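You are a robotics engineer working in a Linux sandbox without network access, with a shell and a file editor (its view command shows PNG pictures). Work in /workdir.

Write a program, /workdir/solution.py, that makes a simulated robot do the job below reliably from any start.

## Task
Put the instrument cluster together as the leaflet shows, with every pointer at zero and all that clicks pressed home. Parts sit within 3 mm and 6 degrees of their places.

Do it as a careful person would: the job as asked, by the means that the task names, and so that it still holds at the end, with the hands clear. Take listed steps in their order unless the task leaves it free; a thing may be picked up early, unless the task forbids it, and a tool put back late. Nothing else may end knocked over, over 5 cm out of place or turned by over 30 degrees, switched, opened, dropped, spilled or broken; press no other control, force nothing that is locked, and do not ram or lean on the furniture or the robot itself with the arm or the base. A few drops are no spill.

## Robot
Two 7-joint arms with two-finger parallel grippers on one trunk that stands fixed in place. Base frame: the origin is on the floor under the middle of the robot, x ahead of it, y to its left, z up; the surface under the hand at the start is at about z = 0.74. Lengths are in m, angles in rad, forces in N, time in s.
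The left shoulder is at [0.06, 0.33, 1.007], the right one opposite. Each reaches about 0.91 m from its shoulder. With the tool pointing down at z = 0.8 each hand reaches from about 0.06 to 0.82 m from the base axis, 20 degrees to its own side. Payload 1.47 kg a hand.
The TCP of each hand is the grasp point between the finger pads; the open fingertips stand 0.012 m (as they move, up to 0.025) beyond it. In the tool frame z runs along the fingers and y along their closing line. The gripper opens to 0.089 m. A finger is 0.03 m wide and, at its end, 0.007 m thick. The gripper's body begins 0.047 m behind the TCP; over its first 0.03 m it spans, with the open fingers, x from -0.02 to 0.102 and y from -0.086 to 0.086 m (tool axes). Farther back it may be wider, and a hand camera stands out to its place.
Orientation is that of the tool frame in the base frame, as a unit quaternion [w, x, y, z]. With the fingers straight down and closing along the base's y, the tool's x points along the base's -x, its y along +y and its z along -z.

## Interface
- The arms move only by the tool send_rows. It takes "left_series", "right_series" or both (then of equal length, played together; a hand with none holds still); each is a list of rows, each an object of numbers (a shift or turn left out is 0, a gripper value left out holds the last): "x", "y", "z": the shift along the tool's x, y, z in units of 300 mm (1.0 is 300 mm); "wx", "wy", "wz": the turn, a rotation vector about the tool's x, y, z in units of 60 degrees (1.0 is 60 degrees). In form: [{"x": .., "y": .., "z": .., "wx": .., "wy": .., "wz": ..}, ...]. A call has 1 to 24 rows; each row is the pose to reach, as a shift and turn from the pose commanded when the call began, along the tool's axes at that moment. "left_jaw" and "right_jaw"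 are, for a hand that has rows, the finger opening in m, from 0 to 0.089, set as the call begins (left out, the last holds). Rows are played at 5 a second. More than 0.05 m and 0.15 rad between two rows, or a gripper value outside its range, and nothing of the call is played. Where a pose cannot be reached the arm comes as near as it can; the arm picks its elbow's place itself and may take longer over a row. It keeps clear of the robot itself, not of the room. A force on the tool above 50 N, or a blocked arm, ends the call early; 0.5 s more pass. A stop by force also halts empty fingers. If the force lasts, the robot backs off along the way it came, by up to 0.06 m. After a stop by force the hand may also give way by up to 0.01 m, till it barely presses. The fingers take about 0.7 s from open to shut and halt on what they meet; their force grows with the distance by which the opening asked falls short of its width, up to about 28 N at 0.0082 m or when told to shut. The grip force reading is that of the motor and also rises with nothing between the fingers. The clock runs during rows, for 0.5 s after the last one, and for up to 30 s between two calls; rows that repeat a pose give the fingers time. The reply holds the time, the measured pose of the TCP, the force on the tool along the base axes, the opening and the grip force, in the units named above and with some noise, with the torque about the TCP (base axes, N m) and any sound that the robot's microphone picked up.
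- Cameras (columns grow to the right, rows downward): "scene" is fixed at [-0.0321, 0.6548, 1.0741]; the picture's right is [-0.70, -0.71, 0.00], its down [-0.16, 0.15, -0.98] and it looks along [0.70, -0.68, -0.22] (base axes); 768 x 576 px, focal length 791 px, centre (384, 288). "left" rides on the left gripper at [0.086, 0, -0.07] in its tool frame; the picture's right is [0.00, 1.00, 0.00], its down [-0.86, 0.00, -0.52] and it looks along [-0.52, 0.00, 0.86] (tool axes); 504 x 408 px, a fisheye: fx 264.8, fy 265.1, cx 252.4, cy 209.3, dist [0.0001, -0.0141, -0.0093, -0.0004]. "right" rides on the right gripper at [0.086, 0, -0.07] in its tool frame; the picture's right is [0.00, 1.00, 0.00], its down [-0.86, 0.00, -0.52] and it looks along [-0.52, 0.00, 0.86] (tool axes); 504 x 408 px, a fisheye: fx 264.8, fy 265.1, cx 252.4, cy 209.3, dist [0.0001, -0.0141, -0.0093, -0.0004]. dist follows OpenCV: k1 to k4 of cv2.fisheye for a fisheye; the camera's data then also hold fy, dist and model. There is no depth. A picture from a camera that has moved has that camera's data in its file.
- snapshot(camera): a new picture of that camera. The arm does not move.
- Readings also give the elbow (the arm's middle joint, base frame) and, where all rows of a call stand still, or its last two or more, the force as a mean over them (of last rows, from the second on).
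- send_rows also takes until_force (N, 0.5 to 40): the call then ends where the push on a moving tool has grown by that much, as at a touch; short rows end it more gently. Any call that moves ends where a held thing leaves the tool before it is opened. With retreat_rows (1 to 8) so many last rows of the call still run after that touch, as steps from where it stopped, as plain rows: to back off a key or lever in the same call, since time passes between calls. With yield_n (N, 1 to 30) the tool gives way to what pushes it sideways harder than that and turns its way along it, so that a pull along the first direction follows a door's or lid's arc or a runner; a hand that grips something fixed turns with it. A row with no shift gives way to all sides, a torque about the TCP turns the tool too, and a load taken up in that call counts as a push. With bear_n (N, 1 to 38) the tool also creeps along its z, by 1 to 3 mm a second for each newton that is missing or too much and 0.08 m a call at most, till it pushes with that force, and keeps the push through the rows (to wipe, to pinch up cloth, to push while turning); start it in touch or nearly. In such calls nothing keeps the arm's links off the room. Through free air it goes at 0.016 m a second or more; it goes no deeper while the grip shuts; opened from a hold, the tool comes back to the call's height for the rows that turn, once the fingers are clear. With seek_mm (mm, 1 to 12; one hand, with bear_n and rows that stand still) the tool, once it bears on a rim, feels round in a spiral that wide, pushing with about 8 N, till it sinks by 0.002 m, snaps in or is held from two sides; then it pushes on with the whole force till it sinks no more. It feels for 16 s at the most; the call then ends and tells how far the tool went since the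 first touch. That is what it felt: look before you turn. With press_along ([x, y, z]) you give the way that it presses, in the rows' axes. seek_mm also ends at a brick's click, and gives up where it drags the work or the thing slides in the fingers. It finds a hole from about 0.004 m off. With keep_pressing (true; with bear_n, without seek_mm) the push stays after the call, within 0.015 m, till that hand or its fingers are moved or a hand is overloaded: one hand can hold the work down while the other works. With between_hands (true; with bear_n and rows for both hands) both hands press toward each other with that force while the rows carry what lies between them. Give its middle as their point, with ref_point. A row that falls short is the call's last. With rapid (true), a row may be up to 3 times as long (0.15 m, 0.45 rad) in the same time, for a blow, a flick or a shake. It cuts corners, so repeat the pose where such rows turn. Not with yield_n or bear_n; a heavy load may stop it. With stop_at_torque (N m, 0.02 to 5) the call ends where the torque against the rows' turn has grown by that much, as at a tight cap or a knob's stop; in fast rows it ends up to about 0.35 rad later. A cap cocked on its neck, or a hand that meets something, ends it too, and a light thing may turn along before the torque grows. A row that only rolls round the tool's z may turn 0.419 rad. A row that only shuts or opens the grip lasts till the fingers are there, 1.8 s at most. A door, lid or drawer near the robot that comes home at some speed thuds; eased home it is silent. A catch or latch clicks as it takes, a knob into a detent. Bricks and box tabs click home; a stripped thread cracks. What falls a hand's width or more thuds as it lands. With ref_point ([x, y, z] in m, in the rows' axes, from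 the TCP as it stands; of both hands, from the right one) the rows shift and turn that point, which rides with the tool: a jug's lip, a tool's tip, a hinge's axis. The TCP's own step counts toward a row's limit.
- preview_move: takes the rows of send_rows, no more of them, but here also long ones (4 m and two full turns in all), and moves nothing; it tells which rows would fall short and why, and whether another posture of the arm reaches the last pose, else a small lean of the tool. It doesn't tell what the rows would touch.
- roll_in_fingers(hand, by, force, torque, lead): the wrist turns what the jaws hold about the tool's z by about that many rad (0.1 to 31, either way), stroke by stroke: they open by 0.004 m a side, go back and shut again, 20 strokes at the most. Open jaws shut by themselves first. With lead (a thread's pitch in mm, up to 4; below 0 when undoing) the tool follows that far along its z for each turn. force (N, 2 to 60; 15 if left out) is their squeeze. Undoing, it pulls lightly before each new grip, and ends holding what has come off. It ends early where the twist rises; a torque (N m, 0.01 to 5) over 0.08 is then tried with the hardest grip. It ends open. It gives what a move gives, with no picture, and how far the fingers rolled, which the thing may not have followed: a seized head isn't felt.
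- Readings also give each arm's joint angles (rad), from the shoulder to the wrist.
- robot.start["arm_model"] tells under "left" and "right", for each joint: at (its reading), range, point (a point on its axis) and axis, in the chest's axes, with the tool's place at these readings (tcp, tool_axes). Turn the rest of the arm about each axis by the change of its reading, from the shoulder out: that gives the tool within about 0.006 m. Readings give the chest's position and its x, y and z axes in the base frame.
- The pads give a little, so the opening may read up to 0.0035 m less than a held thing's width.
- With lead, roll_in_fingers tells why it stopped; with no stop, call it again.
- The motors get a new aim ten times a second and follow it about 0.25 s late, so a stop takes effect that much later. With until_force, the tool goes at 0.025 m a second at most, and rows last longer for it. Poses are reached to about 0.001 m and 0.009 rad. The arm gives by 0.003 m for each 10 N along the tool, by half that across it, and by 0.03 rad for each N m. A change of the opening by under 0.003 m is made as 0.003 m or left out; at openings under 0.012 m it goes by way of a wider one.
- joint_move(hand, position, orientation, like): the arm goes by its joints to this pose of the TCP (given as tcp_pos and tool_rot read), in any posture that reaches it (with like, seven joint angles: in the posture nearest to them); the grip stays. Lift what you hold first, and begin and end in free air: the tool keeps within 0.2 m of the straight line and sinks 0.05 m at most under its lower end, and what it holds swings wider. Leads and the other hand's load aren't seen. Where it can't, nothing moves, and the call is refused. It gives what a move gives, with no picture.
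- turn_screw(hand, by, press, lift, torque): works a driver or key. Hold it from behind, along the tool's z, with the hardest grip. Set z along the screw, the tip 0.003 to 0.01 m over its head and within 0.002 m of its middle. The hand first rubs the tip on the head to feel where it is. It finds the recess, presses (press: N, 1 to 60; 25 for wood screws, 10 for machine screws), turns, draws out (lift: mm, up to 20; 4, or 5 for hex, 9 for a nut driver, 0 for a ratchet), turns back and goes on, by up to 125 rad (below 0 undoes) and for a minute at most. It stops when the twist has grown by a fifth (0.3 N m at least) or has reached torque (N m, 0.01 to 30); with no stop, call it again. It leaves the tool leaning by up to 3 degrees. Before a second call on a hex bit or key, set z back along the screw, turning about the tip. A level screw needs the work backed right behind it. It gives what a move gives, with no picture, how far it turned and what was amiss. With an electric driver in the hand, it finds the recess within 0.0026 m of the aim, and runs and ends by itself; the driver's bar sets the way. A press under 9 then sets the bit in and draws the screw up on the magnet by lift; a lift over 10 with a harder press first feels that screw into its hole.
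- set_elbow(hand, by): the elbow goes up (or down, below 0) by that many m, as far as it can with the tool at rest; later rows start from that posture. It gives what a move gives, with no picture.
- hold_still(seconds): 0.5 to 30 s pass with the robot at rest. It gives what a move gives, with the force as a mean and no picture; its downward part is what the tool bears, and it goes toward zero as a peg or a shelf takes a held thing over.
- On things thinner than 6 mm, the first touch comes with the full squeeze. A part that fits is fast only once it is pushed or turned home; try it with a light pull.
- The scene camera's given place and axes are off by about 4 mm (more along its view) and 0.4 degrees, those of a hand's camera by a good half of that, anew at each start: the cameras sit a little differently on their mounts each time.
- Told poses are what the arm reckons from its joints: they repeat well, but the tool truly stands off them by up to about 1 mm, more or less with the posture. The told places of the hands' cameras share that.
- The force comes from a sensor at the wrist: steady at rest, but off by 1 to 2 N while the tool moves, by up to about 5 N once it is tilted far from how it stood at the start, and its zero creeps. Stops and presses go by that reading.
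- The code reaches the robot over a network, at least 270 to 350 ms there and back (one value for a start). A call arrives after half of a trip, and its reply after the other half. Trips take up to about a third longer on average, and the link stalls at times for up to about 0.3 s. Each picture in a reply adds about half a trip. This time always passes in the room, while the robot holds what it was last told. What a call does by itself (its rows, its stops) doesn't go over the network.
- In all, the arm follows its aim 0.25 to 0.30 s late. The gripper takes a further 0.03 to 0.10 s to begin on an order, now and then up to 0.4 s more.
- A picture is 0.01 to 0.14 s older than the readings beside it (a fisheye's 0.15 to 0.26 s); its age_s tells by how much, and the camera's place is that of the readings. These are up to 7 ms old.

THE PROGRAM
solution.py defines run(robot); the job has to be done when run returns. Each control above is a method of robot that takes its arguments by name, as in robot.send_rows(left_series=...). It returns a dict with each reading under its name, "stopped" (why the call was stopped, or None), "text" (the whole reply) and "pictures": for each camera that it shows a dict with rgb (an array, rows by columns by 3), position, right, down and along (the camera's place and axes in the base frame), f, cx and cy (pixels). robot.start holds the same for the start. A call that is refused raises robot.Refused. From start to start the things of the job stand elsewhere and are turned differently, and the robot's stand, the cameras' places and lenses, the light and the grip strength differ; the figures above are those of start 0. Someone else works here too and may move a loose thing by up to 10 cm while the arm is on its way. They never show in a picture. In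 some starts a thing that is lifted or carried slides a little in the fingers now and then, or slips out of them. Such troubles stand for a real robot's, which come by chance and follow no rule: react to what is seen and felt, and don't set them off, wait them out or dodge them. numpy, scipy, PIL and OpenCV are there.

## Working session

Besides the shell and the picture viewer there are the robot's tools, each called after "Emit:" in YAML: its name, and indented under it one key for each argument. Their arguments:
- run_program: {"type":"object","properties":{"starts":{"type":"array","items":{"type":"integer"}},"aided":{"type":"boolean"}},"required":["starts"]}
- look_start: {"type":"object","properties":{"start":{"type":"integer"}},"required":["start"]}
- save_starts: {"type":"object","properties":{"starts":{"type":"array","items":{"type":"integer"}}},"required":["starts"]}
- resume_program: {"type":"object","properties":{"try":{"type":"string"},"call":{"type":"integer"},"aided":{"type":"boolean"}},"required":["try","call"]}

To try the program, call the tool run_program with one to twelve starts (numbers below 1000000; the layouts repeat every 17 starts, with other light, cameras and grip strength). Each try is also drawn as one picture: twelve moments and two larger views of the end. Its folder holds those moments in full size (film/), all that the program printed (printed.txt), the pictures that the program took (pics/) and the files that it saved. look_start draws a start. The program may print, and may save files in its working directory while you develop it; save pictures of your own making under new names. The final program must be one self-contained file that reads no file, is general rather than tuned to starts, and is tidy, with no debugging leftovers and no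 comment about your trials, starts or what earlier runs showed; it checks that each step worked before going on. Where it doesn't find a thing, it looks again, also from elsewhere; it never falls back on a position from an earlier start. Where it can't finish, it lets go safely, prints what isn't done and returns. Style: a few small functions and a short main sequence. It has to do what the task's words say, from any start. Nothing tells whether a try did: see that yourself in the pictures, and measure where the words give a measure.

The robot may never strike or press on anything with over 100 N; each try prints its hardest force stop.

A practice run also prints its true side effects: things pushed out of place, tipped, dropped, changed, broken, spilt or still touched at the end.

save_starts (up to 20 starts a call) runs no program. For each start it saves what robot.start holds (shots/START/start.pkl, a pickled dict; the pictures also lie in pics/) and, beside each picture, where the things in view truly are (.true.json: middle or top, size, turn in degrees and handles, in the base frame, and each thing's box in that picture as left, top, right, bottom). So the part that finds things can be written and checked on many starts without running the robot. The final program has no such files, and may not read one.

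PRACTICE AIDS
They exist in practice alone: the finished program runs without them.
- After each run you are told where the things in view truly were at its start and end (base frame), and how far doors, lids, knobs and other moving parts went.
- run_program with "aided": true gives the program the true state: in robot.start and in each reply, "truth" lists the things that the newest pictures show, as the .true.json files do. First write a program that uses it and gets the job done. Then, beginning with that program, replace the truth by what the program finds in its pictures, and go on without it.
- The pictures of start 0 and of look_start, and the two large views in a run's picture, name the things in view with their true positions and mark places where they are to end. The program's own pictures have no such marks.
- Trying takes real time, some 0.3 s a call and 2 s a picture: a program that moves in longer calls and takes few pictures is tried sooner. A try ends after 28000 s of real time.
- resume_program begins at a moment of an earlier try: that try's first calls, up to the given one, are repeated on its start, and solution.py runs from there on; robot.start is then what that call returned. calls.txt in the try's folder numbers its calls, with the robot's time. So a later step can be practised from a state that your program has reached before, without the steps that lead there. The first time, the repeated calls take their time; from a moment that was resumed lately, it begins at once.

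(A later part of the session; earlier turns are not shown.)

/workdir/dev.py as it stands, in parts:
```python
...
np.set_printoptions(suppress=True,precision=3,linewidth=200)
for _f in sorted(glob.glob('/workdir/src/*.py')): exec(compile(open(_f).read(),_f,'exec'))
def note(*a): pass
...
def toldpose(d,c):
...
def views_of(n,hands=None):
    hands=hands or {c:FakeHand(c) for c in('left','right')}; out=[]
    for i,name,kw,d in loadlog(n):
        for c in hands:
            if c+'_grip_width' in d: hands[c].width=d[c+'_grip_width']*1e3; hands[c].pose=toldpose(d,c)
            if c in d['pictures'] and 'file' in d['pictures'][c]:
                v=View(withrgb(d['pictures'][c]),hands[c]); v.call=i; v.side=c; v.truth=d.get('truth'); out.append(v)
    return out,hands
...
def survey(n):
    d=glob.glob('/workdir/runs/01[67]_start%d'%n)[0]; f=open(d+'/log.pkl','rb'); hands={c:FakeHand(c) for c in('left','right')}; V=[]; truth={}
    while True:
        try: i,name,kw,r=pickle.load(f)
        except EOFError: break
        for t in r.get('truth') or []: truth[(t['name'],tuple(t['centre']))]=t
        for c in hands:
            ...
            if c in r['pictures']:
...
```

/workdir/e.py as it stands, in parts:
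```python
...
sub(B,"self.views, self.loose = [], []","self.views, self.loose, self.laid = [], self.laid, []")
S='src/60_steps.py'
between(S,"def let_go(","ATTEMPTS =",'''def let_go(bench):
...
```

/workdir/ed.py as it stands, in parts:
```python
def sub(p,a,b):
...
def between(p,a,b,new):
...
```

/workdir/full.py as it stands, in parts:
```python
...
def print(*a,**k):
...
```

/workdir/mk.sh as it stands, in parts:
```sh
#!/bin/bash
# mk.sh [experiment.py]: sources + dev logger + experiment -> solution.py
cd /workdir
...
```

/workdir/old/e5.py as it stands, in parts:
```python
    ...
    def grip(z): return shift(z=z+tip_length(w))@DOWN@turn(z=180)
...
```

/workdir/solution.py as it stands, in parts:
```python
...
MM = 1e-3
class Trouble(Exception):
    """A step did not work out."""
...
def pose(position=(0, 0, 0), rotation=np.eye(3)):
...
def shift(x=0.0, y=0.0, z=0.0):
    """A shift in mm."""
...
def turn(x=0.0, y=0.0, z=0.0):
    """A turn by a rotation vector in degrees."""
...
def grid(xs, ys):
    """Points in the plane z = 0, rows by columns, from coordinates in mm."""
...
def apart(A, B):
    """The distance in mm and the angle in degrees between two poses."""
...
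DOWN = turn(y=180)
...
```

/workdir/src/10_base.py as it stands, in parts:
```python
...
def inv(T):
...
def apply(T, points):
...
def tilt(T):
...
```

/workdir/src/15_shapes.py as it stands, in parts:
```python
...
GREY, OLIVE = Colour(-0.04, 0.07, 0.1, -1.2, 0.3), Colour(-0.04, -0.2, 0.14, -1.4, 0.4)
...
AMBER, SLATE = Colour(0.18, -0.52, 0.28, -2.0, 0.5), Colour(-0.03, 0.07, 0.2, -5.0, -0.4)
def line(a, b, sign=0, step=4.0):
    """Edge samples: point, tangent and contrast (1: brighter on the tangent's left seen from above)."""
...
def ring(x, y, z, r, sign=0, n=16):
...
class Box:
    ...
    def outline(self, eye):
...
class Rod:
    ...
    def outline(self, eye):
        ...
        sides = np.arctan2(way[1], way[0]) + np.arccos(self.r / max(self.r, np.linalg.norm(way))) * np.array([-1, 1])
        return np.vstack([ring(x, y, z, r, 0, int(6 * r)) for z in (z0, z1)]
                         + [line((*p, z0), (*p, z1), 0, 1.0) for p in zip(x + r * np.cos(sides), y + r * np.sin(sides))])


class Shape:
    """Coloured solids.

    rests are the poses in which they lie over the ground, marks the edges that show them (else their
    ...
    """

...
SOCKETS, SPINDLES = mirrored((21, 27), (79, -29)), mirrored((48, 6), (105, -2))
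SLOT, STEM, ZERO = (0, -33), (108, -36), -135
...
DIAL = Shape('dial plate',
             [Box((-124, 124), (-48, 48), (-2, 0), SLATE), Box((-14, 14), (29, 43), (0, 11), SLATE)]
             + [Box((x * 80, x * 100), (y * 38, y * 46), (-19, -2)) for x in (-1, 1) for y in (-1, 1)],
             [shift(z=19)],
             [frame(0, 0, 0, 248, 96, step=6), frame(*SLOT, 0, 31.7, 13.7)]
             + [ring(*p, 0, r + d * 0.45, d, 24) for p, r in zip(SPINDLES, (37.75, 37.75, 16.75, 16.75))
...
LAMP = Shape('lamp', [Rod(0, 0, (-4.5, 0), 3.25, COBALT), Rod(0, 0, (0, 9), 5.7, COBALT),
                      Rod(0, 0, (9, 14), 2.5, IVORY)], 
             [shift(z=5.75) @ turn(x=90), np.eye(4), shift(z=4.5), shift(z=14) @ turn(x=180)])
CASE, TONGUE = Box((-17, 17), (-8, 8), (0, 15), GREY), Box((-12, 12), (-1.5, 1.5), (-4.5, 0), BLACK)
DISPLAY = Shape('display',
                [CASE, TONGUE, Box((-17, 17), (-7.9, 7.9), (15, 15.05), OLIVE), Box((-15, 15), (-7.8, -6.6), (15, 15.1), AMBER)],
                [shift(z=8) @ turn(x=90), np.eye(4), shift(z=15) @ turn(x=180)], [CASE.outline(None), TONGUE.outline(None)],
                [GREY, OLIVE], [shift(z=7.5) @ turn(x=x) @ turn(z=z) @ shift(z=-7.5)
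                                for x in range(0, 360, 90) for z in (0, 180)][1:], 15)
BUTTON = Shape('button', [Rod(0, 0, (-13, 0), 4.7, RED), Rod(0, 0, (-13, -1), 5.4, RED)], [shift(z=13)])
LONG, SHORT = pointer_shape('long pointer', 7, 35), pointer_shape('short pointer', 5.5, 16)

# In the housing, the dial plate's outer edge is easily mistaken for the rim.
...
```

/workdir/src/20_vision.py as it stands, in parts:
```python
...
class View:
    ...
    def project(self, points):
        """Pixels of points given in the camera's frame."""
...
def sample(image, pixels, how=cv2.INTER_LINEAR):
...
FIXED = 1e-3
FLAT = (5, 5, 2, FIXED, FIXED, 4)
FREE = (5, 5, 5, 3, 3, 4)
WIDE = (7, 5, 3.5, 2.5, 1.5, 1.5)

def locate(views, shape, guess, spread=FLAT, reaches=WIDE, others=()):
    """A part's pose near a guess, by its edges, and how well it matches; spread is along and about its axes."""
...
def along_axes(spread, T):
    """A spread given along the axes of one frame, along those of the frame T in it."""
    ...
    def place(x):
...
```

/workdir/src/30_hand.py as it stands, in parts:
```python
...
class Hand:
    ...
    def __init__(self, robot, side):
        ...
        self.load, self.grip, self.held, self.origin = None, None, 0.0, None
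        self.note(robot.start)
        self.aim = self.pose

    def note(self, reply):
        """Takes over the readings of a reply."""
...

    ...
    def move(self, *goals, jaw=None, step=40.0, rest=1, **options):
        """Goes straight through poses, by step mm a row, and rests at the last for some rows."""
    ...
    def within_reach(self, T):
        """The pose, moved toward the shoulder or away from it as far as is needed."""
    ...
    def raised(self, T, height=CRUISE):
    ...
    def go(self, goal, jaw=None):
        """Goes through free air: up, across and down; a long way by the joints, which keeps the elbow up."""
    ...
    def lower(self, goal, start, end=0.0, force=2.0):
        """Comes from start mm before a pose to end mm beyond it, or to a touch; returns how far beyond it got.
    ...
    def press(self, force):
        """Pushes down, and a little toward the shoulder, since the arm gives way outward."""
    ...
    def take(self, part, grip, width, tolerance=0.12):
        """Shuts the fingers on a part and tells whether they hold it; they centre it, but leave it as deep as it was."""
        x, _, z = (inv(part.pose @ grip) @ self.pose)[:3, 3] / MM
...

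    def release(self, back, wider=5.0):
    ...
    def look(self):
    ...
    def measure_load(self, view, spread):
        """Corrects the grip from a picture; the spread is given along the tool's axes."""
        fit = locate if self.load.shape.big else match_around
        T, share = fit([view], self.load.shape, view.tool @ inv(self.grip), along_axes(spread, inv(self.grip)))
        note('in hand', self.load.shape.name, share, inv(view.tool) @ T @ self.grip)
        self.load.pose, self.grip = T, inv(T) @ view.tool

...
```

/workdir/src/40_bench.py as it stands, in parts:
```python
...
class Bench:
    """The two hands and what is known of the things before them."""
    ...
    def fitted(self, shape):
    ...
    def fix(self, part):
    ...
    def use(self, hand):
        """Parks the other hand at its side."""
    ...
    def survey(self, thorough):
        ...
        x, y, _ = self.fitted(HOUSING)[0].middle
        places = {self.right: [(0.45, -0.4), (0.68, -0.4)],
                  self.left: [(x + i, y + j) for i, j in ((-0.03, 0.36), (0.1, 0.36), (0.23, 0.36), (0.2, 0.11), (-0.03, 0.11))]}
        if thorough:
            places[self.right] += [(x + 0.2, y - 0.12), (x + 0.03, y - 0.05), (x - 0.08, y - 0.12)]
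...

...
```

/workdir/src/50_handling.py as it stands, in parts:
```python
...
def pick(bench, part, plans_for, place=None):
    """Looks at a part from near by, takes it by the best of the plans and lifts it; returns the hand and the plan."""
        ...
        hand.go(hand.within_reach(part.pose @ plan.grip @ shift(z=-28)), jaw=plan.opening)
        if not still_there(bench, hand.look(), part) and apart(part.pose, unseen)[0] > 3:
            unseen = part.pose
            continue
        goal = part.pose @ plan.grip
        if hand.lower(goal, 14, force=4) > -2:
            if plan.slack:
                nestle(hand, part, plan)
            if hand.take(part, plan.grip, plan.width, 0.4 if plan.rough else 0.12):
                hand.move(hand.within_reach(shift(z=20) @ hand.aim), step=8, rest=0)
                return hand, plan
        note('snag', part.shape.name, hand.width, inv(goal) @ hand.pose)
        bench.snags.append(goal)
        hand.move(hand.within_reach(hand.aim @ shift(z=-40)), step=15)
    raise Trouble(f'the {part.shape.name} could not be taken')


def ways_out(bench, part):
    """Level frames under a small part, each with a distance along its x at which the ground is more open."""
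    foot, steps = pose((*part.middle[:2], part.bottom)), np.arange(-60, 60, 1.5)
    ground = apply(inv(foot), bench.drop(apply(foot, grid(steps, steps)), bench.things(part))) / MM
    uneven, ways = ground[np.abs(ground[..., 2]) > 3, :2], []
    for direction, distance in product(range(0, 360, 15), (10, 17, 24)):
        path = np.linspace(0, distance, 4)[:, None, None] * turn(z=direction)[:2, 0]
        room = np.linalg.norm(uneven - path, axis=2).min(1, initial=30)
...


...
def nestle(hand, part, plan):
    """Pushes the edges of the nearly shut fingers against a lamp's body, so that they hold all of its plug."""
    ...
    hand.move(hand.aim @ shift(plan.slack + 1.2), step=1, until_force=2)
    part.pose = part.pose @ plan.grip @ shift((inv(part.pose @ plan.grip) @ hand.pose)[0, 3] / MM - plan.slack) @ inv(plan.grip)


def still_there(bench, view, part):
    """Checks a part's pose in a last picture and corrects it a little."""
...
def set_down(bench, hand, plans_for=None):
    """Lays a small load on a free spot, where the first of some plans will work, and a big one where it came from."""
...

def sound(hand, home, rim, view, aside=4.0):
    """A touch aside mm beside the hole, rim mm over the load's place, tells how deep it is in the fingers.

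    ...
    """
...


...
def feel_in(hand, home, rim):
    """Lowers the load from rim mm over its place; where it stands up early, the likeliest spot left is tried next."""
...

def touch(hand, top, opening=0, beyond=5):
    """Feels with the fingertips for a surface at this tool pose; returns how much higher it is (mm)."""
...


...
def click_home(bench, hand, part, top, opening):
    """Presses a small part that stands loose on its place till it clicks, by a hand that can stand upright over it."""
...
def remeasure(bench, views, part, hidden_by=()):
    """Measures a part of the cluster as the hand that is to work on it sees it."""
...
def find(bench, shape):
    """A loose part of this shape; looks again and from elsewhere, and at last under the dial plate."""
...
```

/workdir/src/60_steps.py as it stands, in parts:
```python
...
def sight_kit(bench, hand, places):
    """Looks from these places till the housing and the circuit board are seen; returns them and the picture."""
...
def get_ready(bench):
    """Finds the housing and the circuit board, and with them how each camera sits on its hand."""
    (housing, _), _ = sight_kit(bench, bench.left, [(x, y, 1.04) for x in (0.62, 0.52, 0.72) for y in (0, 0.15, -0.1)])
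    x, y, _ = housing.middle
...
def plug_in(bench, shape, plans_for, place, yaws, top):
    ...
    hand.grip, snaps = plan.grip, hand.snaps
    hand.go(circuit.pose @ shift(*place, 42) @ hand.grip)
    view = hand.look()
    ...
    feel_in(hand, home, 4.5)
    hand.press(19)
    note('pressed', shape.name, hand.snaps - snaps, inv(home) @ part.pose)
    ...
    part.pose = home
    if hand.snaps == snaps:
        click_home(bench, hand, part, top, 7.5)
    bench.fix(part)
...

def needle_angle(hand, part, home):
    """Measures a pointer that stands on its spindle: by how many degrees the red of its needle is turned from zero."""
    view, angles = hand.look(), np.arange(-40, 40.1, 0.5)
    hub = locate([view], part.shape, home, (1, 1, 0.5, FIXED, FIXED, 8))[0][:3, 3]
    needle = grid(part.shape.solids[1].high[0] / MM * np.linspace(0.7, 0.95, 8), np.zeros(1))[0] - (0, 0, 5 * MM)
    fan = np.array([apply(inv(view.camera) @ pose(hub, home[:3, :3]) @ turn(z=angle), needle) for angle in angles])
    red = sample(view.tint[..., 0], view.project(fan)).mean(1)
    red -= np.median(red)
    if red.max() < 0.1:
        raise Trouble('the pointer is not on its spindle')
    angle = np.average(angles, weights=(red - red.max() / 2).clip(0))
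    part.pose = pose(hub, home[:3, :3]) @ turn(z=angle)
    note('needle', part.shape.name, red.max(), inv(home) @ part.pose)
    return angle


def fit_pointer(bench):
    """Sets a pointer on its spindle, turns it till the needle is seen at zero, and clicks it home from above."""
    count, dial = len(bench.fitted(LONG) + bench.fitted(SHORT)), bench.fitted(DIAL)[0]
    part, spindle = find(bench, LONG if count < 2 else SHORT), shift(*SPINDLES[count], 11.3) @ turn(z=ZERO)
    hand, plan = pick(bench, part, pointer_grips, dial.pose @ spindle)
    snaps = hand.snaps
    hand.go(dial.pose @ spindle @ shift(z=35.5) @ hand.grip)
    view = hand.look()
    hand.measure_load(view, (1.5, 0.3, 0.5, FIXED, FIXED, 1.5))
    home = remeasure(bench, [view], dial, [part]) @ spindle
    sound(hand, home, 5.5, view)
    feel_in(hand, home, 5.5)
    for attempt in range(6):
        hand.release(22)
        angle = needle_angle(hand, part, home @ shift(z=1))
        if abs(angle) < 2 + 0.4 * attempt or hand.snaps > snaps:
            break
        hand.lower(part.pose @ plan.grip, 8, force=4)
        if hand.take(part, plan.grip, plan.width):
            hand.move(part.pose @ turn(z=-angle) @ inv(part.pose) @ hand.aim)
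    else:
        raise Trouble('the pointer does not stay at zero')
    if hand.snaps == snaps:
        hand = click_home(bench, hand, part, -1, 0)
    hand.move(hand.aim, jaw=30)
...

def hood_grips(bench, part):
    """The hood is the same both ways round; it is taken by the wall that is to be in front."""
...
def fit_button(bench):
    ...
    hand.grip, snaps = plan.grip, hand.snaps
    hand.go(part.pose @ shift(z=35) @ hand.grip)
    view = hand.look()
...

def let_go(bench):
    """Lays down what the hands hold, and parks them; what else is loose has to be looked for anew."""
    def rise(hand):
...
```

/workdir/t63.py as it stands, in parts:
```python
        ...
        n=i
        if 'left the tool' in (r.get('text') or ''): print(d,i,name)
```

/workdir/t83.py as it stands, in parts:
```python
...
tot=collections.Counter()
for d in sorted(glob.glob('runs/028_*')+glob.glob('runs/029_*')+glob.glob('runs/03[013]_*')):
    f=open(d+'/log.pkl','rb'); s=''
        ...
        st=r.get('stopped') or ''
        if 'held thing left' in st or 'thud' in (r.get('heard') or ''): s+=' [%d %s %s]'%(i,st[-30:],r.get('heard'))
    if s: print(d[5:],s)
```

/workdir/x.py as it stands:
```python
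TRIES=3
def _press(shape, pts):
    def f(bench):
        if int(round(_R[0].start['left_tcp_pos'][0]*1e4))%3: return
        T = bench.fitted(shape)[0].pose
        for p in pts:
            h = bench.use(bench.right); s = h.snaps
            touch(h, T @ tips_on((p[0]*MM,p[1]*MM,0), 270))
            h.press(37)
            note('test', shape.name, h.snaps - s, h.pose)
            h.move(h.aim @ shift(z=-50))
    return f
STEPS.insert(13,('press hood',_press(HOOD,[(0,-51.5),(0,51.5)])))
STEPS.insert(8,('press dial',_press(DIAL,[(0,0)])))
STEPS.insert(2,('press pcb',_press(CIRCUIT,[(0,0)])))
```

```bash
cd /workdir && cat > t84.py <<'E'
"slides of held things: truth relative to tool while the fingers stay shut (needs truth in each reply)"
from dev import *
import collections
for d in sorted(glob.glob('runs/029_*')+glob.glob('runs/03[013]_*')):
    f=open(d+'/log.pkl','rb'); s=''; prev={}; holds=0
    while True:
        try: i,name,kw,r=pickle.load(f)
        except EOFError: break
        if 'left_tcp_pos' not in r: continue
        st=r.get('stopped') or ''
        if 'held thing left' in st or 'left the tool' in st: s+=' [%d OUT]'%i
        for c in('left','right'):
            T=toldpose(r,c); w=r[c+'_grip_width']*1e3; ff=r[c+'_finger_force']
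            cur=None
            if ff>10 and w>3 and T[2,3]>.80:
                near=[t for t in r.get('truth') or [] if 'yaw' in t and t['centre'][2]>.80 and np.linalg.norm(np.array(t['centre'])-T[:3,3])<(.09 if any(k in t['name'] for k in('circuit','dial pl','hood')) else .04) and 'housing' not in t['name']]
                if near:
                    t=min(near,key=lambda t:np.linalg.norm(np.array(t['centre'])-T[:3,3])); cur=(t['name'],apply(inv(T),t['centre'])*1e3,t['tilt'],tilt(T))
            p=prev.get(c)
            if cur and p and p[0]==cur[0] and np.linalg.norm(cur[1]-p[1])>2.2 and not st: s+=' [%d %s %s]'%(i,cur[0].split()[-1],(cur[1]-p[1]).round().astype(int).tolist())
            prev[c]=cur
    print(d[5:].replace('start',''),s[:230])
E
OMP_NUM_THREADS=1 python3 t84.py; python3 calls.py 28:16 617 623; python3 calls.py 29:35 123 128;  python3 calls.py 30:42 343 348
```

```text
029_17 
029_20 
029_22  [124 display [0, 0, 3]]
029_24 
029_25  [121 display [2, 0, 0]] [268 display [-3, 1, -1]] [406 lamp [2, 1, 0]] [458 lamp [2, 1, -1]]
029_26 
029_28 
029_30 
029_31 
029_35  [126 OUT]
029_36 
029_40 
030_21  [429 plate [1, 0, 3]]
030_27 
030_29 
030_32 
030_34  [244 lamp [-1, -2, 1]]
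030_37  [468 plate [0, -1, 2]] [578 pointer [1, 2, 1]]
030_41 
030_42 
030_43 
030_45 
030_48 
030_52 
031_33  [174 lamp [1, -2, 1]] [280 lamp [1, 2, 0]] [476 plate [0, 2, 1]]
031_39  [106 display [-2, 0, 4]]
031_44 
031_46 
031_47  [158 lamp [1, 2, 0]] [297 lamp [-2, -2, -1]] [348 lamp [-2, -1, -1]]
031_49 
031_51  [122 display [2, 1, 0]] [289 lamp [3, -1, -1]]
031_53  [124 display [2, 1, 1]]
031_54  [145 display [1, -2, -1]] [213 lamp [-1, -3, 0]] [361 lamp [1, -2, 0]] [625 pointer [1, 2, 1]]
031_57 
031_59  [334 OUT]
031_69  [607 hood [0, -1, 4]]
033_50  [103 display [-1, 0, 5]]
033_55 
033_58 
033_60  [144 display [1, 0, 2]]
033_61 
033_62  [74 board [-2, -1, 1]]
033_65 
033_68  [328 lamp [3, -1, -3]] [466 lamp [-2, 2, 0]] [552 plate [-1, -1, 2]] [558 plate [-1, 0, 2]]
033_70 
033_71 
033_76  [121 display [2, -1, 2]]
033_86 
617 send_ l n16 [452.3, -133.1, 812.2] w0.0 F[-0.7, 0.4, 1.5] uf=22 t1098 stopped in row 14 (left hand): the force on the to snap 
618 send_ l n2 [451.6, -133.9, 812.2] w0.0 F[0.1, 0.1, 1.7]  t1099   
619 send_ l n2 [452.0, -133.7, 812.2] w10.8 F[-0.5, 0.2, -1.0] jaw=0.008 t1101   
620 send_ l n4 [452.9, -134.5, 839.2] w7.1 F[0.1, -0.3, -0.5]  t1102 stopped in row 3 (left hand): the held thing left   
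621 send_ l n2 [452.9, -134.8, 839.0] w30.0 F[-0.3, -0.3, -0.8] jaw=0.03 t1104   
622 snaps camera=left t0   
623 send_ l n1 [451.6, -133.7, 873.1] w30.0 F[-0.2, -0.2, -1.1]  t1106   
123 send_ l n5 [532.9, 258.1, 879.3] w42.9 F[0.0, -0.7, -0.5]  t230   
124 joint l n0 [392.5, 500.2, 944.7] w42.9 F[0.3, -0.6, -0.2]  t233   
125 send_ l n2 [394.3, 499.4, 944.5] w42.9 F[0.3, -0.5, -0.3]  t234   
126 joint r n0 [474.4, 23.8, 874.4] w0.0 F[0.0, 0.2, 0.4]  t240 stopped (right hand): the held thing left the tool  
127 send_ l n2 [394.2, 499.4, 944.5] w42.9 F[0.3, -0.7, -0.2]  t241   
128 send_ r n2 [474.5, 23.9, 875.4] w0.0 F[0.1, 0.5, 0.5]  t242   
343 snaps camera=right t0   
344 joint r n0 [392.8, -499.9, 945.1] w88.8 F[-0.9, 0.2, 0.4]  t653   
345 send_ r n2 [393.0, -499.8, 945.3] w88.8 F[-1.0, 0.3, 0.4]  t654   
346 send_ l n1 [392.9, 499.7, 944.6] w88.8 F[-0.2, 0.1, 0.1] jaw=0.089 t656  thud 
347 joint l n0 [401.6, 330.7, 894.8] w88.8 F[0.1, 0.4, -0.2]  t660   
348 send_ l n2 [399.1, 330.0, 894.7] w88.8 F[-0.2, 0.0, 0.0]  t661   
```

```bash
cd /workdir && cat > t85.py <<'E'
"things that jumped while no hand was near"
from dev import *
for d in sorted(glob.glob('runs/02[6-9]_*')+glob.glob('runs/03[013]_*')):
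    f=open(d+'/log.pkl','rb'); s=''; known={}; held=set(); tcp=[]
    while True:
        try: i,name,kw,r=pickle.load(f)
        except EOFError: break
        if 'left_tcp_pos' in r: tcp+=[(i,np.array(r[c+'_tcp_pos'])) for c in('left','right') if r[c+'_tcp_pos'][2]<.80]
        for t in r.get('truth') or []:
            if 'yaw' not in t: continue
            c=np.array(t['centre']); L=known.setdefault(t['name'],[])
            if any(np.linalg.norm(c-o)<.012 for o in L): continue
            L.append(c); rad=.15 if any(k in t['name'] for k in('circuit','dial pl','hood','lens')) else .035
            if i>52 and c[2]<.80 and c[0]<.95 and abs(c[1])<.6 and len(L)>1 and not any(np.linalg.norm((c-p)[:2])<rad for j,p in tcp) :
                s+=' [%d %s %s t%d]'%(i,t['name'].split()[-1],(c*1e3).round().astype(int).tolist(),t['tilt'])
    if s: print(d[5:].replace('start',''),s[:200])
E
OMP_NUM_THREADS=1 python3 t85.py
```

```text
026_0  [107 display [469, -75, 774] t2] [198 lamp [515, 390, 6] t90]
026_1  [96 display [469, 24, 774] t8] [176 lamp [657, 242, 754] t90] [247 lamp [427, 302, 754] t90] [541 lamp [86, -490, 6] t90]
026_2  [298 board [162, -428, 29] t0] [298 lamp [182, -455, 10] t0] [298 lamp [140, -454, 10] t0] [298 display [163, -395, 10] t0]
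026_3  [109 display [421, 24, 774] t2] [122 plate [606, 285, 763] t0] [123 plate [613, 231, 763] t0]
026_4  [97 display [520, 25, 775] t1] [394 pointer [549, -22, 796] t0]
026_5  [96 display [420, 26, 772] t7]
026_6  [98 display [370, -74, 773] t1]
026_7  [92 display [420, -76, 774] t1] [249 lamp [562, 71, 754] t90]
027_0  [127 display [470, -74, 775] t1] [157 lamp [464, 89, 794] t88] [565 pointer [499, 28, 784] t0]
027_1  [157 lamp [462, 192, 793] t89]
027_2  [127 display [519, -27, 774] t2] [155 lamp [496, 218, 795] t90] [226 lamp [551, 133, 795] t89]
027_3  [106 display [416, 193, 795] t91] [146 display [420, 24, 774] t1] [246 lamp [459, 183, 754] t90]
027_5  [127 display [420, 24, 775] t3] [205 lamp [415, 189, 792] t90] [501 pointer [448, -22, 795] t4]
027_6  [139 display [370, -76, 774] t0] [315 lamp [402, 83, 794] t90]
027_7  [103 display [467, 414, 748] t90] [143 display [419, -75, 774] t0] [271 lamp [413, 93, 795] t90]
027_8  [126 display [420, -27, 773] t1] [156 lamp [414, 138, 793] t90] [337 lamp [636, 93, 754] t90] [338 lamp [667, 96, 754] t90]
028_10  [126 lamp [550, 232, 794] t90] [196 lamp [515, 328, 795] t90]
028_11  [127 display [471, 24, 773] t2] [257 lamp [446, 252, 795] t90]
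028_12  [112 display [451, 182, 797] t93] [150 display [419, 25, 774] t1] [330 lamp [402, 277, 795] t90] [523 pointer [448, 127, 783] t0]
028_13  [129 display [470, -26, 774] t1] [157 lamp [502, 133, 794] t90] [226 lamp [596, 122, 794] t90] [285 lamp [414, 180, 754] t90] [428 lamp [445, 204, 798] t0]
028_14  [131 display [571, -26, 773] t1] [150 lamp [558, 190, 754] t90] [218 lamp [551, 232, 795] t90] [287 lamp [600, 133, 794] t90]
028_15  [128 display [470, 75, 774] t0] [156 lamp [500, 232, 792] t90] [592 pointer [498, 179, 784] t0]
028_16  [106 display [412, 252, 796] t90] [573 pointer [449, 77, 783] t0]
028_18  [129 display [469, 24, 774] t1] [157 lamp [500, 183, 793] t90] [167 lamp [439, 208, 754] t90] [235 lamp [452, 287, 794] t90] [753 pointer [499, 128, 783] t0]
028_19  [127 display [520, -26, 774] t1] [156 lamp [496, 202, 793] t89]
028_23  [152 lamp [332, 175, 754] t90] [301 lamp [402, 84, 796] t90] [740 pointer [399, 27, 783] t0]
028_4  [121 display [519, 24, 773] t8] [195 display [552, 183, 797] t4] [245 display [495, 252, 795] t90] [651 pointer [548, -23, 796] t0] [656 pointer [550, -21, 784] t0] [700 pointer [549, 127, 783] t0]
028_9  [108 display [500, 83, 796] t90] [147 display [470, -76, 774] t1] [175 lamp [462, 179, 793] t90]
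029_17  [125 display [471, -77, 775] t1] [153 lamp [445, 153, 795] t95]
029_20  [108 display [416, 253, 796] t90] [146 display [420, 17, 773] t1] [167 plate [592, 277, 763] t0]
029_22  [127 display [421, 18, 772] t0] [215 lamp [700, 164, 786] t92] [484 pointer [448, -21, 795] t1]
029_25  [202 display [451, 124, 799] t9] [318 lamp [545, 77, 793] t97] [645 pointer [448, -72, 794] t5]
029_26  [106 display [501, 84, 796] t90] [145 display [470, -77, 773] t1] [173 lamp [460, 179, 794] t90] [528 pointer [497, -122, 795] t6]
029_28  [133 display [470, 22, 774] t2] [216 lamp [446, 253, 794] t90]
029_30  [209 lamp [500, 133, 793] t89] [279 lamp [596, 128, 793] t90] [754 pointer [499, 79, 783] t0]
029_31  [131 display [569, -33, 774] t1] [209 lamp [566, 138, 793] t90] [593 pointer [597, 20, 795] t1] [606 pointer [601, 25, 784] t0] [943 pointer [599, 79, 783] t0]
029_35  [176 display [503, 183, 798] t180] [214 display [468, 22, 776] t94] [389 lamp [461, 284, 793] t90]
029_36  [127 display [519, -28, 774] t1] [155 lamp [490, 212, 794] t90] [228 lamp [548, 132, 793] t88]
029_40  [255 lamp [628, -5, 746] t90] [308 lamp [402, 83, 794] t90] [747 pointer [399, 29, 783] t0]
030_21  [120 display [519, 23, 774] t1] [148 lamp [495, 252, 795] t90] [506 pointer [547, -22, 794] t0]
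030_27  [101 display [520, 67, 774] t0] [126 lamp [551, 234, 795] t88] [196 lamp [516, 328, 794] t90] [466 pointer [548, 28, 795] t0] [508 pointer [549, 182, 781] t89]
030_29  [106 display [450, 183, 796] t95] [144 display [418, 22, 775] t1] [364 lamp [396, 254, 795] t0] [451 lamp [410, 292, 793] t90] [653 pointer [447, -23, 794] t0]
030_32  [156 lamp [500, 234, 794] t91] [273 lamp [592, 290, 754] t90] [554 pointer [498, 124, 794] t7]
030_34  [125 display [470, -82, 774] t0] [155 lamp [445, 154, 793] t90] [355 button [432, -64, 754] t0] [517 pointer [497, -122, 794] t1]
030_37  [106 display [395, 252, 796] t90] [144 display [420, 16, 774] t1]
030_41  [133 display [419, -83, 774] t1] [211 lamp [451, 83, 794] t90]
030_42  [124 display [419, -33, 773] t2] [202 lamp [449, 132, 795] t101] [346 lamp [393, 496, 746] t90]
030_43  [108 display [500, 83, 796] t90] [147 display [470, -83, 774] t1] [175 lamp [466, 178, 794] t90] [533 pointer [498, -123, 795] t6]
030_45  [127 display [470, 24, 774] t1] [259 lamp [444, 253, 796] t102]
030_48  [131 display [570, -34, 775] t1] [280 lamp [601, 134, 792] t91] [606 pointer [601, 26, 783] t0]
030_52  [157 lamp [451, 288, 795] t90] [226 lamp [501, 183, 794] t90] [598 pointer [499, 74, 794] t0] [683 pointer [499, 128, 783] t0]
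031_33  [106 display [451, 134, 796] t90] [144 display [421, -35, 774] t2] [266 lamp [701, 241, 746] t90] [267 lamp [704, 259, 746] t90]
031_39  [127 display [421, 25, 773] t2] [523 pointer [445, -84, 794] t6]
031_44  [126 lamp [551, 232, 794] t91] [195 lamp [511, 327, 794] t90] [560 pointer [545, -35, 793] t1]
031_46  [106 display [395, 269, 797] t95] [144 display [420, 25, 774] t2] [527 pointer [446, -85, 794] t0]
031_47  [159 lamp [595, 123, 793] t90]
031_49  [128 display [470, 65, 774] t1] [157 lamp [606, 282, 793] t91] [341 lamp [648, 314, 754] t90] [575 pointer [495, -33, 794] t2]
031_51  [125 display [470, -75, 773] t1] [181 lamp [466, 92, 794] t90] [237 lamp [447, 131, 795] t90]
031_53  [127 display [519, -35, 774] t0] [155 lamp [511, 228, 795] t90] [275 lamp [550, 132, 795] t95]
031_54  [110 display [412, 253, 797] t90] [148 display [420, 25, 773] t1] [628 pointer [444, -86, 793] t3]
031_57  [310 lamp [360, 178, 794] t90]
031_59  [126 display [420, -35, 774] t1] [205 lamp [605, 119, 794] t90] [334 lamp [550, 282, 754] t90] [595 pointer [444, -134, 793] t0] [728 button [421, 295, 754] t0]
031_69  [129 display [470, 24, 774] t1] [157 lamp [500, 183, 794] t90] [562 pointer [495, -86, 794] t0]
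033_50  [104 display [450, 132, 790] t89] [142 display [419, -24, 775] t1] [571 pointer [447, -136, 794] t0]
033_55  [120 display [520, 24, 775] t1] [306 lamp [521, 478, 786] t90] [615 pointer [551, 179, 794] t1]
033_58  [131 display [419, -74, 775] t1] [159 lamp [451, 85, 796] t90]
033_60  [109 display [501, 83, 794] t89] [147 display [470, -73, 772] t0] [323 lamp [555, 77, 754] t90]
033_61  [101 display [520, 64, 773] t0] [126 lamp [511, 328, 793] t90] [210 lamp [549, 234, 793] t91] [569 pointer [546, -34, 794] t0]
033_62  [127 display [470, 25, 773] t1] [306 lamp [446, 253, 794] t90] [535 pointer [496, -85, 795] t0]
033_65  [168 lamp [602, 134, 795] t90] [237 lamp [561, 232, 795] t90]
033_68  [165 lamp [444, 154, 793] t90] [374 lamp [448, 91, 754] t90]
033_70  [164 lamp [552, 132, 795] t90] [577 pointer [546, -135, 795] t0]
033_71  [107 display [395, 252, 796] t90] [145 display [418, 25, 774] t1]
033_76  [124 display [421, -25, 773] t1] [201 lamp [450, 134, 793] t98] [261 lamp [607, 86, 754] t90] [262 lamp [641, 81, 754] t90]
033_86  [166 lamp [500, 183, 795] t90]
```

```bash
cd /workdir && sed -i 's/self\.note(/self.read(/; s/def note(self, reply)/def read(self, reply)/' src/30_hand.py && cat > final.py <<'E'
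"src/*.py without the development notes -> solution.py"
import glob,re,sys
text=''.join(open(f).read() for f in sorted(glob.glob('/workdir/src/*.py')))
text=re.sub(r'(?m)^ *note\(.*\)\n','',text)
text=re.sub(r'(?m) +$','',text)
assert 'note(' not in text
compile(text,'solution.py','exec')
open(sys.argv[1] if sys.argv[1:] else '/workdir/solution.py','w').write(text)
E
python3 final.py v/final_try.py; awk 'length>120{print FILENAME":"FNR": "length}' src/*.py; python3 -m pyflakes v/final_try.py 2>&1 | head; python3 - <<'E'
import ast,collections
src=open('/workdir/v/final_try.py').read(); t=ast.parse(src)
names=collections.Counter(n.id for n in ast.walk(t) if isinstance(n,ast.Name) and isinstance(n.ctx,ast.Load))+collections.Counter(n.attr for n in ast.walk(t) if isinstance(n,ast.Attribute) and isinstance(n.ctx,ast.Load))
for n in ast.walk(t):
    if isinstance(n,(ast.FunctionDef,ast.ClassDef)) and not names[n.name]: print('unused',n.name)
    if isinstance(n,ast.Attribute) and isinstance(n.ctx,ast.Store) and not names[n.attr]: print('unused attr',n.attr)
    if isinstance(n,ast.FunctionDef):
        st={x.id for x in ast.walk(n) if isinstance(x,ast.Name) and isinstance(x.ctx,ast.Store)}|{a.arg for a in n.args.args}; ld={x.id for x in ast.walk(n) if isinstance(x,ast.Name) and isinstance(x.ctx,ast.Load)}
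        if st-ld-{'_','self'}: print(n.name,st-ld-{'_','self'})
        if n.end_lineno-n.lineno>26: print('long',n.name,n.end_lineno-n.lineno)
for n in t.body:
    if isinstance(n,ast.Assign):
        for x in ast.walk(n):
            if isinstance(x,ast.Name) and isinstance(x.ctx,ast.Store) and not names[x.id]: print('unused',x.id)
print(len(src.split('\n')))
E
```

```text
src/15_shapes.py:83: 121
src/15_shapes.py:189: 129
src/15_shapes.py:190: 124
src/30_hand.py:176: 121
src/40_bench.py:91: 129
src/50_handling.py:88: 128
python3.13: No module named pyflakes
long fit_edges 33
long pick 29
dial_grips {'part'}
circuit_grips {'part'}
long fit_pointer 27
button_grips {'part'}
unused run
unused __init__
outline {'eye'}
unused __init__
unused __init__
unused __init__
unused __init__
unused __init__
unused __init__
measure_load {'share'}
unused __init__
unused __init__
unused FREE
1724
```

```bash
cd /workdir && cp -r src old/src_033 && cat > e_.py <<'E'
from ed import *
S='src/15_shapes.py'
between(S,"        return np.vstack([ring(x, y, z, r, 0, int(6 * r))","\n\nclass Shape","""        flanks = zip(x + r * np.cos(sides), y + r * np.sin(sides))
        return np.vstack([ring(x, y, z, r, 0, int(6 * r)) for z in (z0, z1)]
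                         + [line((*p, z0), (*p, z1), 0, 1.0) for p in flanks])
""")
between(S,"DISPLAY = Shape(","BUTTON = ","""DISPLAY = Shape('display',
                [CASE, TONGUE, Box((-17, 17), (-7.9, 7.9), (15, 15.05), OLIVE),
                 Box((-15, 15), (-7.8, -6.6), (15, 15.1), AMBER)],
                [shift(z=8) @ turn(x=90), np.eye(4), shift(z=15) @ turn(x=180)],
                [CASE.outline(None), TONGUE.outline(None)], [GREY, OLIVE],
                [shift(z=7.5) @ turn(x=x) @ turn(z=z) @ shift(z=-7.5)
                 for x in range(0, 360, 90) for z in (0, 180)][1:], tips=15)
""")
sub(S,"IVORY)], \n","IVORY)],\n")
sub('src/20_vision.py',"FREE = (5, 5, 5, 3, 3, 4)\n","")
H='src/30_hand.py'
sub(H,'"""Shuts the fingers on a part and tells whether they hold it; they centre it, but leave it as deep as it was."""','"""Shuts the fingers on a part, which centres it between them, and tells whether they hold it."""')
sub(H,"""        T, share = fit([view], self.load.shape, view.tool @ inv(self.grip), along_axes(spread, inv(self.grip)))
        note('in hand', self.load.shape.name, share, inv(view.tool) @ T @ self.grip)
""","""        T, _ = fit([view], self.load.shape, view.tool @ inv(self.grip), along_axes(spread, inv(self.grip)))
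        note('in hand', self.load.shape.name, _, inv(view.tool) @ T @ self.grip)
""")
sub('src/40_bench.py',"""        places = {self.right: [(0.45, -0.4), (0.68, -0.4)],
                  self.left: [(x + i, y + j) for i, j in ((-0.03, 0.36), (0.1, 0.36), (0.23, 0.36), (0.2, 0.11), (-0.03, 0.11))]}
""","""        round_trip = (-0.03, 0.36), (0.1, 0.36), (0.23, 0.36), (0.2, 0.11), (-0.03, 0.11)
        places = {self.right: [(0.45, -0.4), (0.68, -0.4)], self.left: [(x + i, y + j) for i, j in round_trip]}
""")
G='src/50_handling.py'
between(G,"        if not still_there(bench, hand.look(), part) and","def ways_out","""        if not still_there(bench, hand.look(), part) and apart(part.pose, unseen)[0] > 3:
            unseen = part.pose
        elif grasp(bench, part, plan):
            return hand, plan
    raise Trouble(f'the {part.shape.name} could not be taken')


def grasp(bench, part, plan):
    \"\"\"Lowers the fingers over a part, shuts them and lifts it; tells whether that worked.\"\"\"
    hand, goal = plan.hand, part.pose @ plan.grip
    if hand.lower(goal, 14, force=4) > -2:
        if plan.slack:
            nestle(hand, part, plan)
        if hand.take(part, plan.grip, plan.width, 0.4 if plan.rough else 0.12):
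            hand.move(hand.within_reach(shift(z=20) @ hand.aim), step=8, rest=0)
            return True
    note('snag', part.shape.name, hand.width, inv(goal) @ hand.pose)
    bench.snags.append(goal)
    hand.move(hand.within_reach(hand.aim @ shift(z=-40)), step=15)
    return False


""")
sub(G,"""    part.pose = part.pose @ plan.grip @ shift((inv(part.pose @ plan.grip) @ hand.pose)[0, 3] / MM - plan.slack) @ inv(plan.grip)
""","""    pushed = (inv(part.pose @ plan.grip) @ hand.pose)[0, 3] / MM - plan.slack
    part.pose = part.pose @ plan.grip @ shift(pushed) @ inv(plan.grip)
""")
sub(G,"def touch(hand,",'''def bring(bench, hand, plate, place, over, rim, spread, aside=4.0):
    """Measures a small load from over mm above its place on a plate and sets it in; returns the pose it is to have."""
    hand.go(plate.pose @ place @ shift(z=over) @ hand.grip)
    view = hand.look()
    hand.measure_load(view, spread)
    home = remeasure(bench, [view], plate, hidden_by=[hand.load]) @ place
    sound(hand, home, rim, view, aside)
    feel_in(hand, home, rim)
    return home


def touch(hand,''')
sub(G,"def sound(hand, home, rim, view, aside=4.0):","def sound(hand, home, rim, view, aside):")
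T='src/60_steps.py'
sub(T,"""    (housing, _), _ = sight_kit(bench, bench.left,""","""    bench.fixed = []
    (housing, _), _ = sight_kit(bench, bench.left,""")
between(T,"    hand.go(circuit.pose @ shift(*place, 42)","    hand.press(19)","""    spread = (0.5, 0.1, 0.5, FIXED, FIXED, 3 if shape is DISPLAY else FIXED)
    home = bring(bench, hand, circuit, shift(*place), 42, 4.5, spread, np.copysign(5, -place[1] * hand.grip[1, 1]))
""")
between(T,"def needle_angle","def hood_grips",'''def needle_angle(hand, part, home):
    """Measures a pointer on its spindle: by how many degrees its needle is turned from zero (endless if unseen)."""
    view, angles = hand.look(), np.arange(-40, 40.1, 0.5)
    hub = locate([view], part.shape, home, (1, 1, 0.5, FIXED, FIXED, 8))[0][:3, 3]
    needle = grid(part.shape.solids[1].high[0] / MM * np.linspace(0.7, 0.95, 8), np.zeros(1))[0] - (0, 0, 5 * MM)
    fan = np.array([apply(inv(view.camera) @ pose(hub, home[:3, :3]) @ turn(z=angle), needle) for angle in angles])
    red = sample(view.tint[..., 0], view.project(fan)).mean(1)
    red -= np.median(red)
    if red.max() < 0.1:
        return np.inf
    angle = np.average(angles, weights=(red - red.max() / 2).clip(0))
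    part.pose = pose(hub, home[:3, :3]) @ turn(z=angle)
    note('needle', part.shape.name, red.max(), inv(home) @ part.pose)
    return angle


def set_to_zero(part, plan, home, snaps):
    """Lets go of a pointer that stands loose on its spindle, and turns it till its needle is seen at zero."""
    hand = plan.hand
    for attempt in range(6):
        hand.release(22)
        angle = needle_angle(hand, part, home @ shift(z=1))
        if abs(angle) < 2 + 0.4 * attempt or hand.snaps > snaps:
            return
        if angle == np.inf:
            raise Trouble('the pointer is not on its spindle')
        hand.lower(part.pose @ plan.grip, 8, force=4)
        if hand.take(part, plan.grip, plan.width):
            hand.move(part.pose @ turn(z=-angle) @ inv(part.pose) @ hand.aim)
    raise Trouble('the pointer does not stay at zero')


def fit_pointer(bench):
    count, dial = len(bench.fitted(LONG) + bench.fitted(SHORT)), bench.fitted(DIAL)[0]
    part, spindle = find(bench, LONG if count < 2 else SHORT), shift(*SPINDLES[count], 11.3) @ turn(z=ZERO)
    hand, plan = pick(bench, part, pointer_grips, dial.pose @ spindle)
    snaps = hand.snaps
    home = bring(bench, hand, dial, spindle, 35.5, 5.5, (1.5, 0.3, 0.5, FIXED, FIXED, 1.5))
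    set_to_zero(part, plan, home, snaps)
    if hand.snaps == snaps:
        hand = click_home(bench, hand, part, -1, 0)
    hand.move(hand.aim, jaw=30)
    bench.fix(part)
    if abs(needle_angle(hand, part, pose(part.pose[:3, 3], home[:3, :3]))) > 6:
        print('Not done: a pointer is fast, but is not seen at zero.')


''')
between(T,"    hand.go(part.pose @ shift(z=35) @ hand.grip)","    if hand.snaps == snaps:\n        hand.press(15)","""    home = bring(bench, hand, dial, shift(*STEM, 36.8), 35, 7, (1.5, 0.3, 0.5, FIXED, FIXED, FIXED))
""")
between(T,"def let_go",None,'''def rise(bench, hand):
    hand.move(hand.raised(hand.aim))


def unload(bench, hand):
    if hand.load:
        part = hand.load
        set_down(bench, bench.use(hand))
        bench.laid.append(part)


def let_go(bench):
    """Lays down what the hands hold, and parks them; what else is loose has to be looked for anew."""
    bench.laid = []
    for action, hand in product((rise, unload, unload, Bench.use), bench.hands):
        try:
            action(bench, hand)
        except Exception as trouble:
            print(f'{hand.side} hand: {trouble}')
    bench.loose = []


def carry_out(bench, name, step):
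    """Tries a step a few times, letting go safely whenever it goes wrong; tells whether it worked."""
    for _ in range(ATTEMPTS):
        try:
            step(bench)
            return True
        except Exception as trouble:
            note(__import__('traceback').format_exc()[-700:] * (not isinstance(trouble, Trouble)), 'ERR', 0, DOWN)
            print(f'{name}: {trouble}')
            let_go(bench)
    return False


ATTEMPTS = 4
STEPS = [('camera check', get_ready), ('circuit board', fit_circuit), ('display', fit_display),
         *[('lamp', fit_lamp)] * 4, ('dial plate', fit_dial), *[('pointer', fit_pointer)] * 4,
         ('hood', fit_hood), ('lens', lay_lens), ('catches of the lens', click_lens), ('button', fit_button)]


def run(robot):
    bench = Bench(robot)
    for number, (name, step) in enumerate(STEPS):
        if not carry_out(bench, name, step):
            print('Not done:', ', '.join(name for name, _ in STEPS[number:]))
            return
    let_go(bench)
    print('All parts are fitted.')
''')
E
python3 e_.py && echo "TRIES=None" > x.py && ./mk.sh full.py x.py && python3 final.py v/final_try.py && awk 'length>120{print FILENAME":"FNR": "length}' v/final_try.py; diff <(cat old/src_033/60_steps.py) src/60_steps.py | head -70; python3 -c "
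used=set(range(38))|set(range(39,50))|{50,51,52,53,54,55,57,58,59,60,61,62,65,68,69,70,71,76,86}
for l in range(17): print(l,[s for s in range(38,140) if s%17==l and s not in used])"
```

```text
20a21
>     bench.fixed = []
78,83c79,80
<     hand.go(circuit.pose @ shift(*place, 42) @ hand.grip)
<     view = hand.look()
<     hand.measure_load(view, (0.5, 0.1, 0.5, FIXED, FIXED, 3 if shape is DISPLAY else FIXED))
<     home = remeasure(bench, [view], circuit, hidden_by=[part]) @ shift(*place)
<     sound(hand, home, 4.5, view, np.copysign(5, -place[1] * hand.grip[1, 1]))
<     feel_in(hand, home, 4.5)
---
>     spread = (0.5, 0.1, 0.5, FIXED, FIXED, 3 if shape is DISPLAY else FIXED)
>     home = bring(bench, hand, circuit, shift(*place), 42, 4.5, spread, np.copysign(5, -place[1] * hand.grip[1, 1]))
110c107
<     """Measures a pointer that stands on its spindle: by how many degrees the red of its needle is turned from zero."""
---
>     """Measures a pointer on its spindle: by how many degrees its needle is turned from zero (endless if unseen)."""
118c115
<         raise Trouble('the pointer is not on its spindle')
---
>         return np.inf
125,136c122,124
< def fit_pointer(bench):
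<     """Sets a pointer on its spindle, turns it till the needle is seen at zero, and clicks it home from above."""
<     count, dial = len(bench.fitted(LONG) + bench.fitted(SHORT)), bench.fitted(DIAL)[0]
<     part, spindle = find(bench, LONG if count < 2 else SHORT), shift(*SPINDLES[count], 11.3) @ turn(z=ZERO)
<     hand, plan = pick(bench, part, pointer_grips, dial.pose @ spindle)
<     snaps = hand.snaps
<     hand.go(dial.pose @ spindle @ shift(z=35.5) @ hand.grip)
<     view = hand.look()
<     hand.measure_load(view, (1.5, 0.3, 0.5, FIXED, FIXED, 1.5))
<     home = remeasure(bench, [view], dial, [part]) @ spindle
<     sound(hand, home, 5.5, view)
<     feel_in(hand, home, 5.5)
---
> def set_to_zero(part, plan, home, snaps):
>     """Lets go of a pointer that stands loose on its spindle, and turns it till its needle is seen at zero."""
>     hand = plan.hand
141c129,131
<             break
---
>             return
>         if angle == np.inf:
>             raise Trouble('the pointer is not on its spindle')
145,146c135,144
<     else:
<         raise Trouble('the pointer does not stay at zero')
---
>     raise Trouble('the pointer does not stay at zero')
> 
> 
> def fit_pointer(bench):
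>     count, dial = len(bench.fitted(LONG) + bench.fitted(SHORT)), bench.fitted(DIAL)[0]
>     part, spindle = find(bench, LONG if count < 2 else SHORT), shift(*SPINDLES[count], 11.3) @ turn(z=ZERO)
>     hand, plan = pick(bench, part, pointer_grips, dial.pose @ spindle)
>     snaps = hand.snaps
>     home = bring(bench, hand, dial, spindle, 35.5, 5.5, (1.5, 0.3, 0.5, FIXED, FIXED, 1.5))
>     set_to_zero(part, plan, home, snaps)
152c150
<         print('A pointer is fast, but not at zero.')
---
>         print('Not done: a pointer is fast, but is not seen at zero.')
178,183c176
<     hand.go(part.pose @ shift(z=35) @ hand.grip)
<     view = hand.look()
<     hand.measure_load(view, (1.5, 0.3, 0.5, FIXED, FIXED, FIXED))
<     home = remeasure(bench, [view], dial, [part]) @ shift(*STEM, 36.8)
<     sound(hand, home, 7, view)
<     feel_in(hand, home, 7)
---
>     home = bring(bench, hand, dial, shift(*STEM, 36.8), 35, 7, (1.5, 0.3, 0.5, FIXED, FIXED, FIXED))
0 [85, 102, 119, 136]
1 [103, 120, 137]
2 [87, 104, 121, 138]
3 [88, 105, 122, 139]
4 [38, 72, 89, 106, 123]
5 [56, 73, 90, 107, 124]
6 [74, 91, 108, 125]
7 [75, 92, 109, 126]
8 [93, 110, 127]
9 [77, 94, 111, 128]
10 [78, 95, 112, 129]
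11 [79, 96, 113, 130]
12 [63, 80, 97, 114, 131]
13 [64, 81, 98, 115, 132]
14 [82, 99, 116, 133]
15 [66, 83, 100, 117, 134]
16 [67, 84, 101, 118, 135]
```

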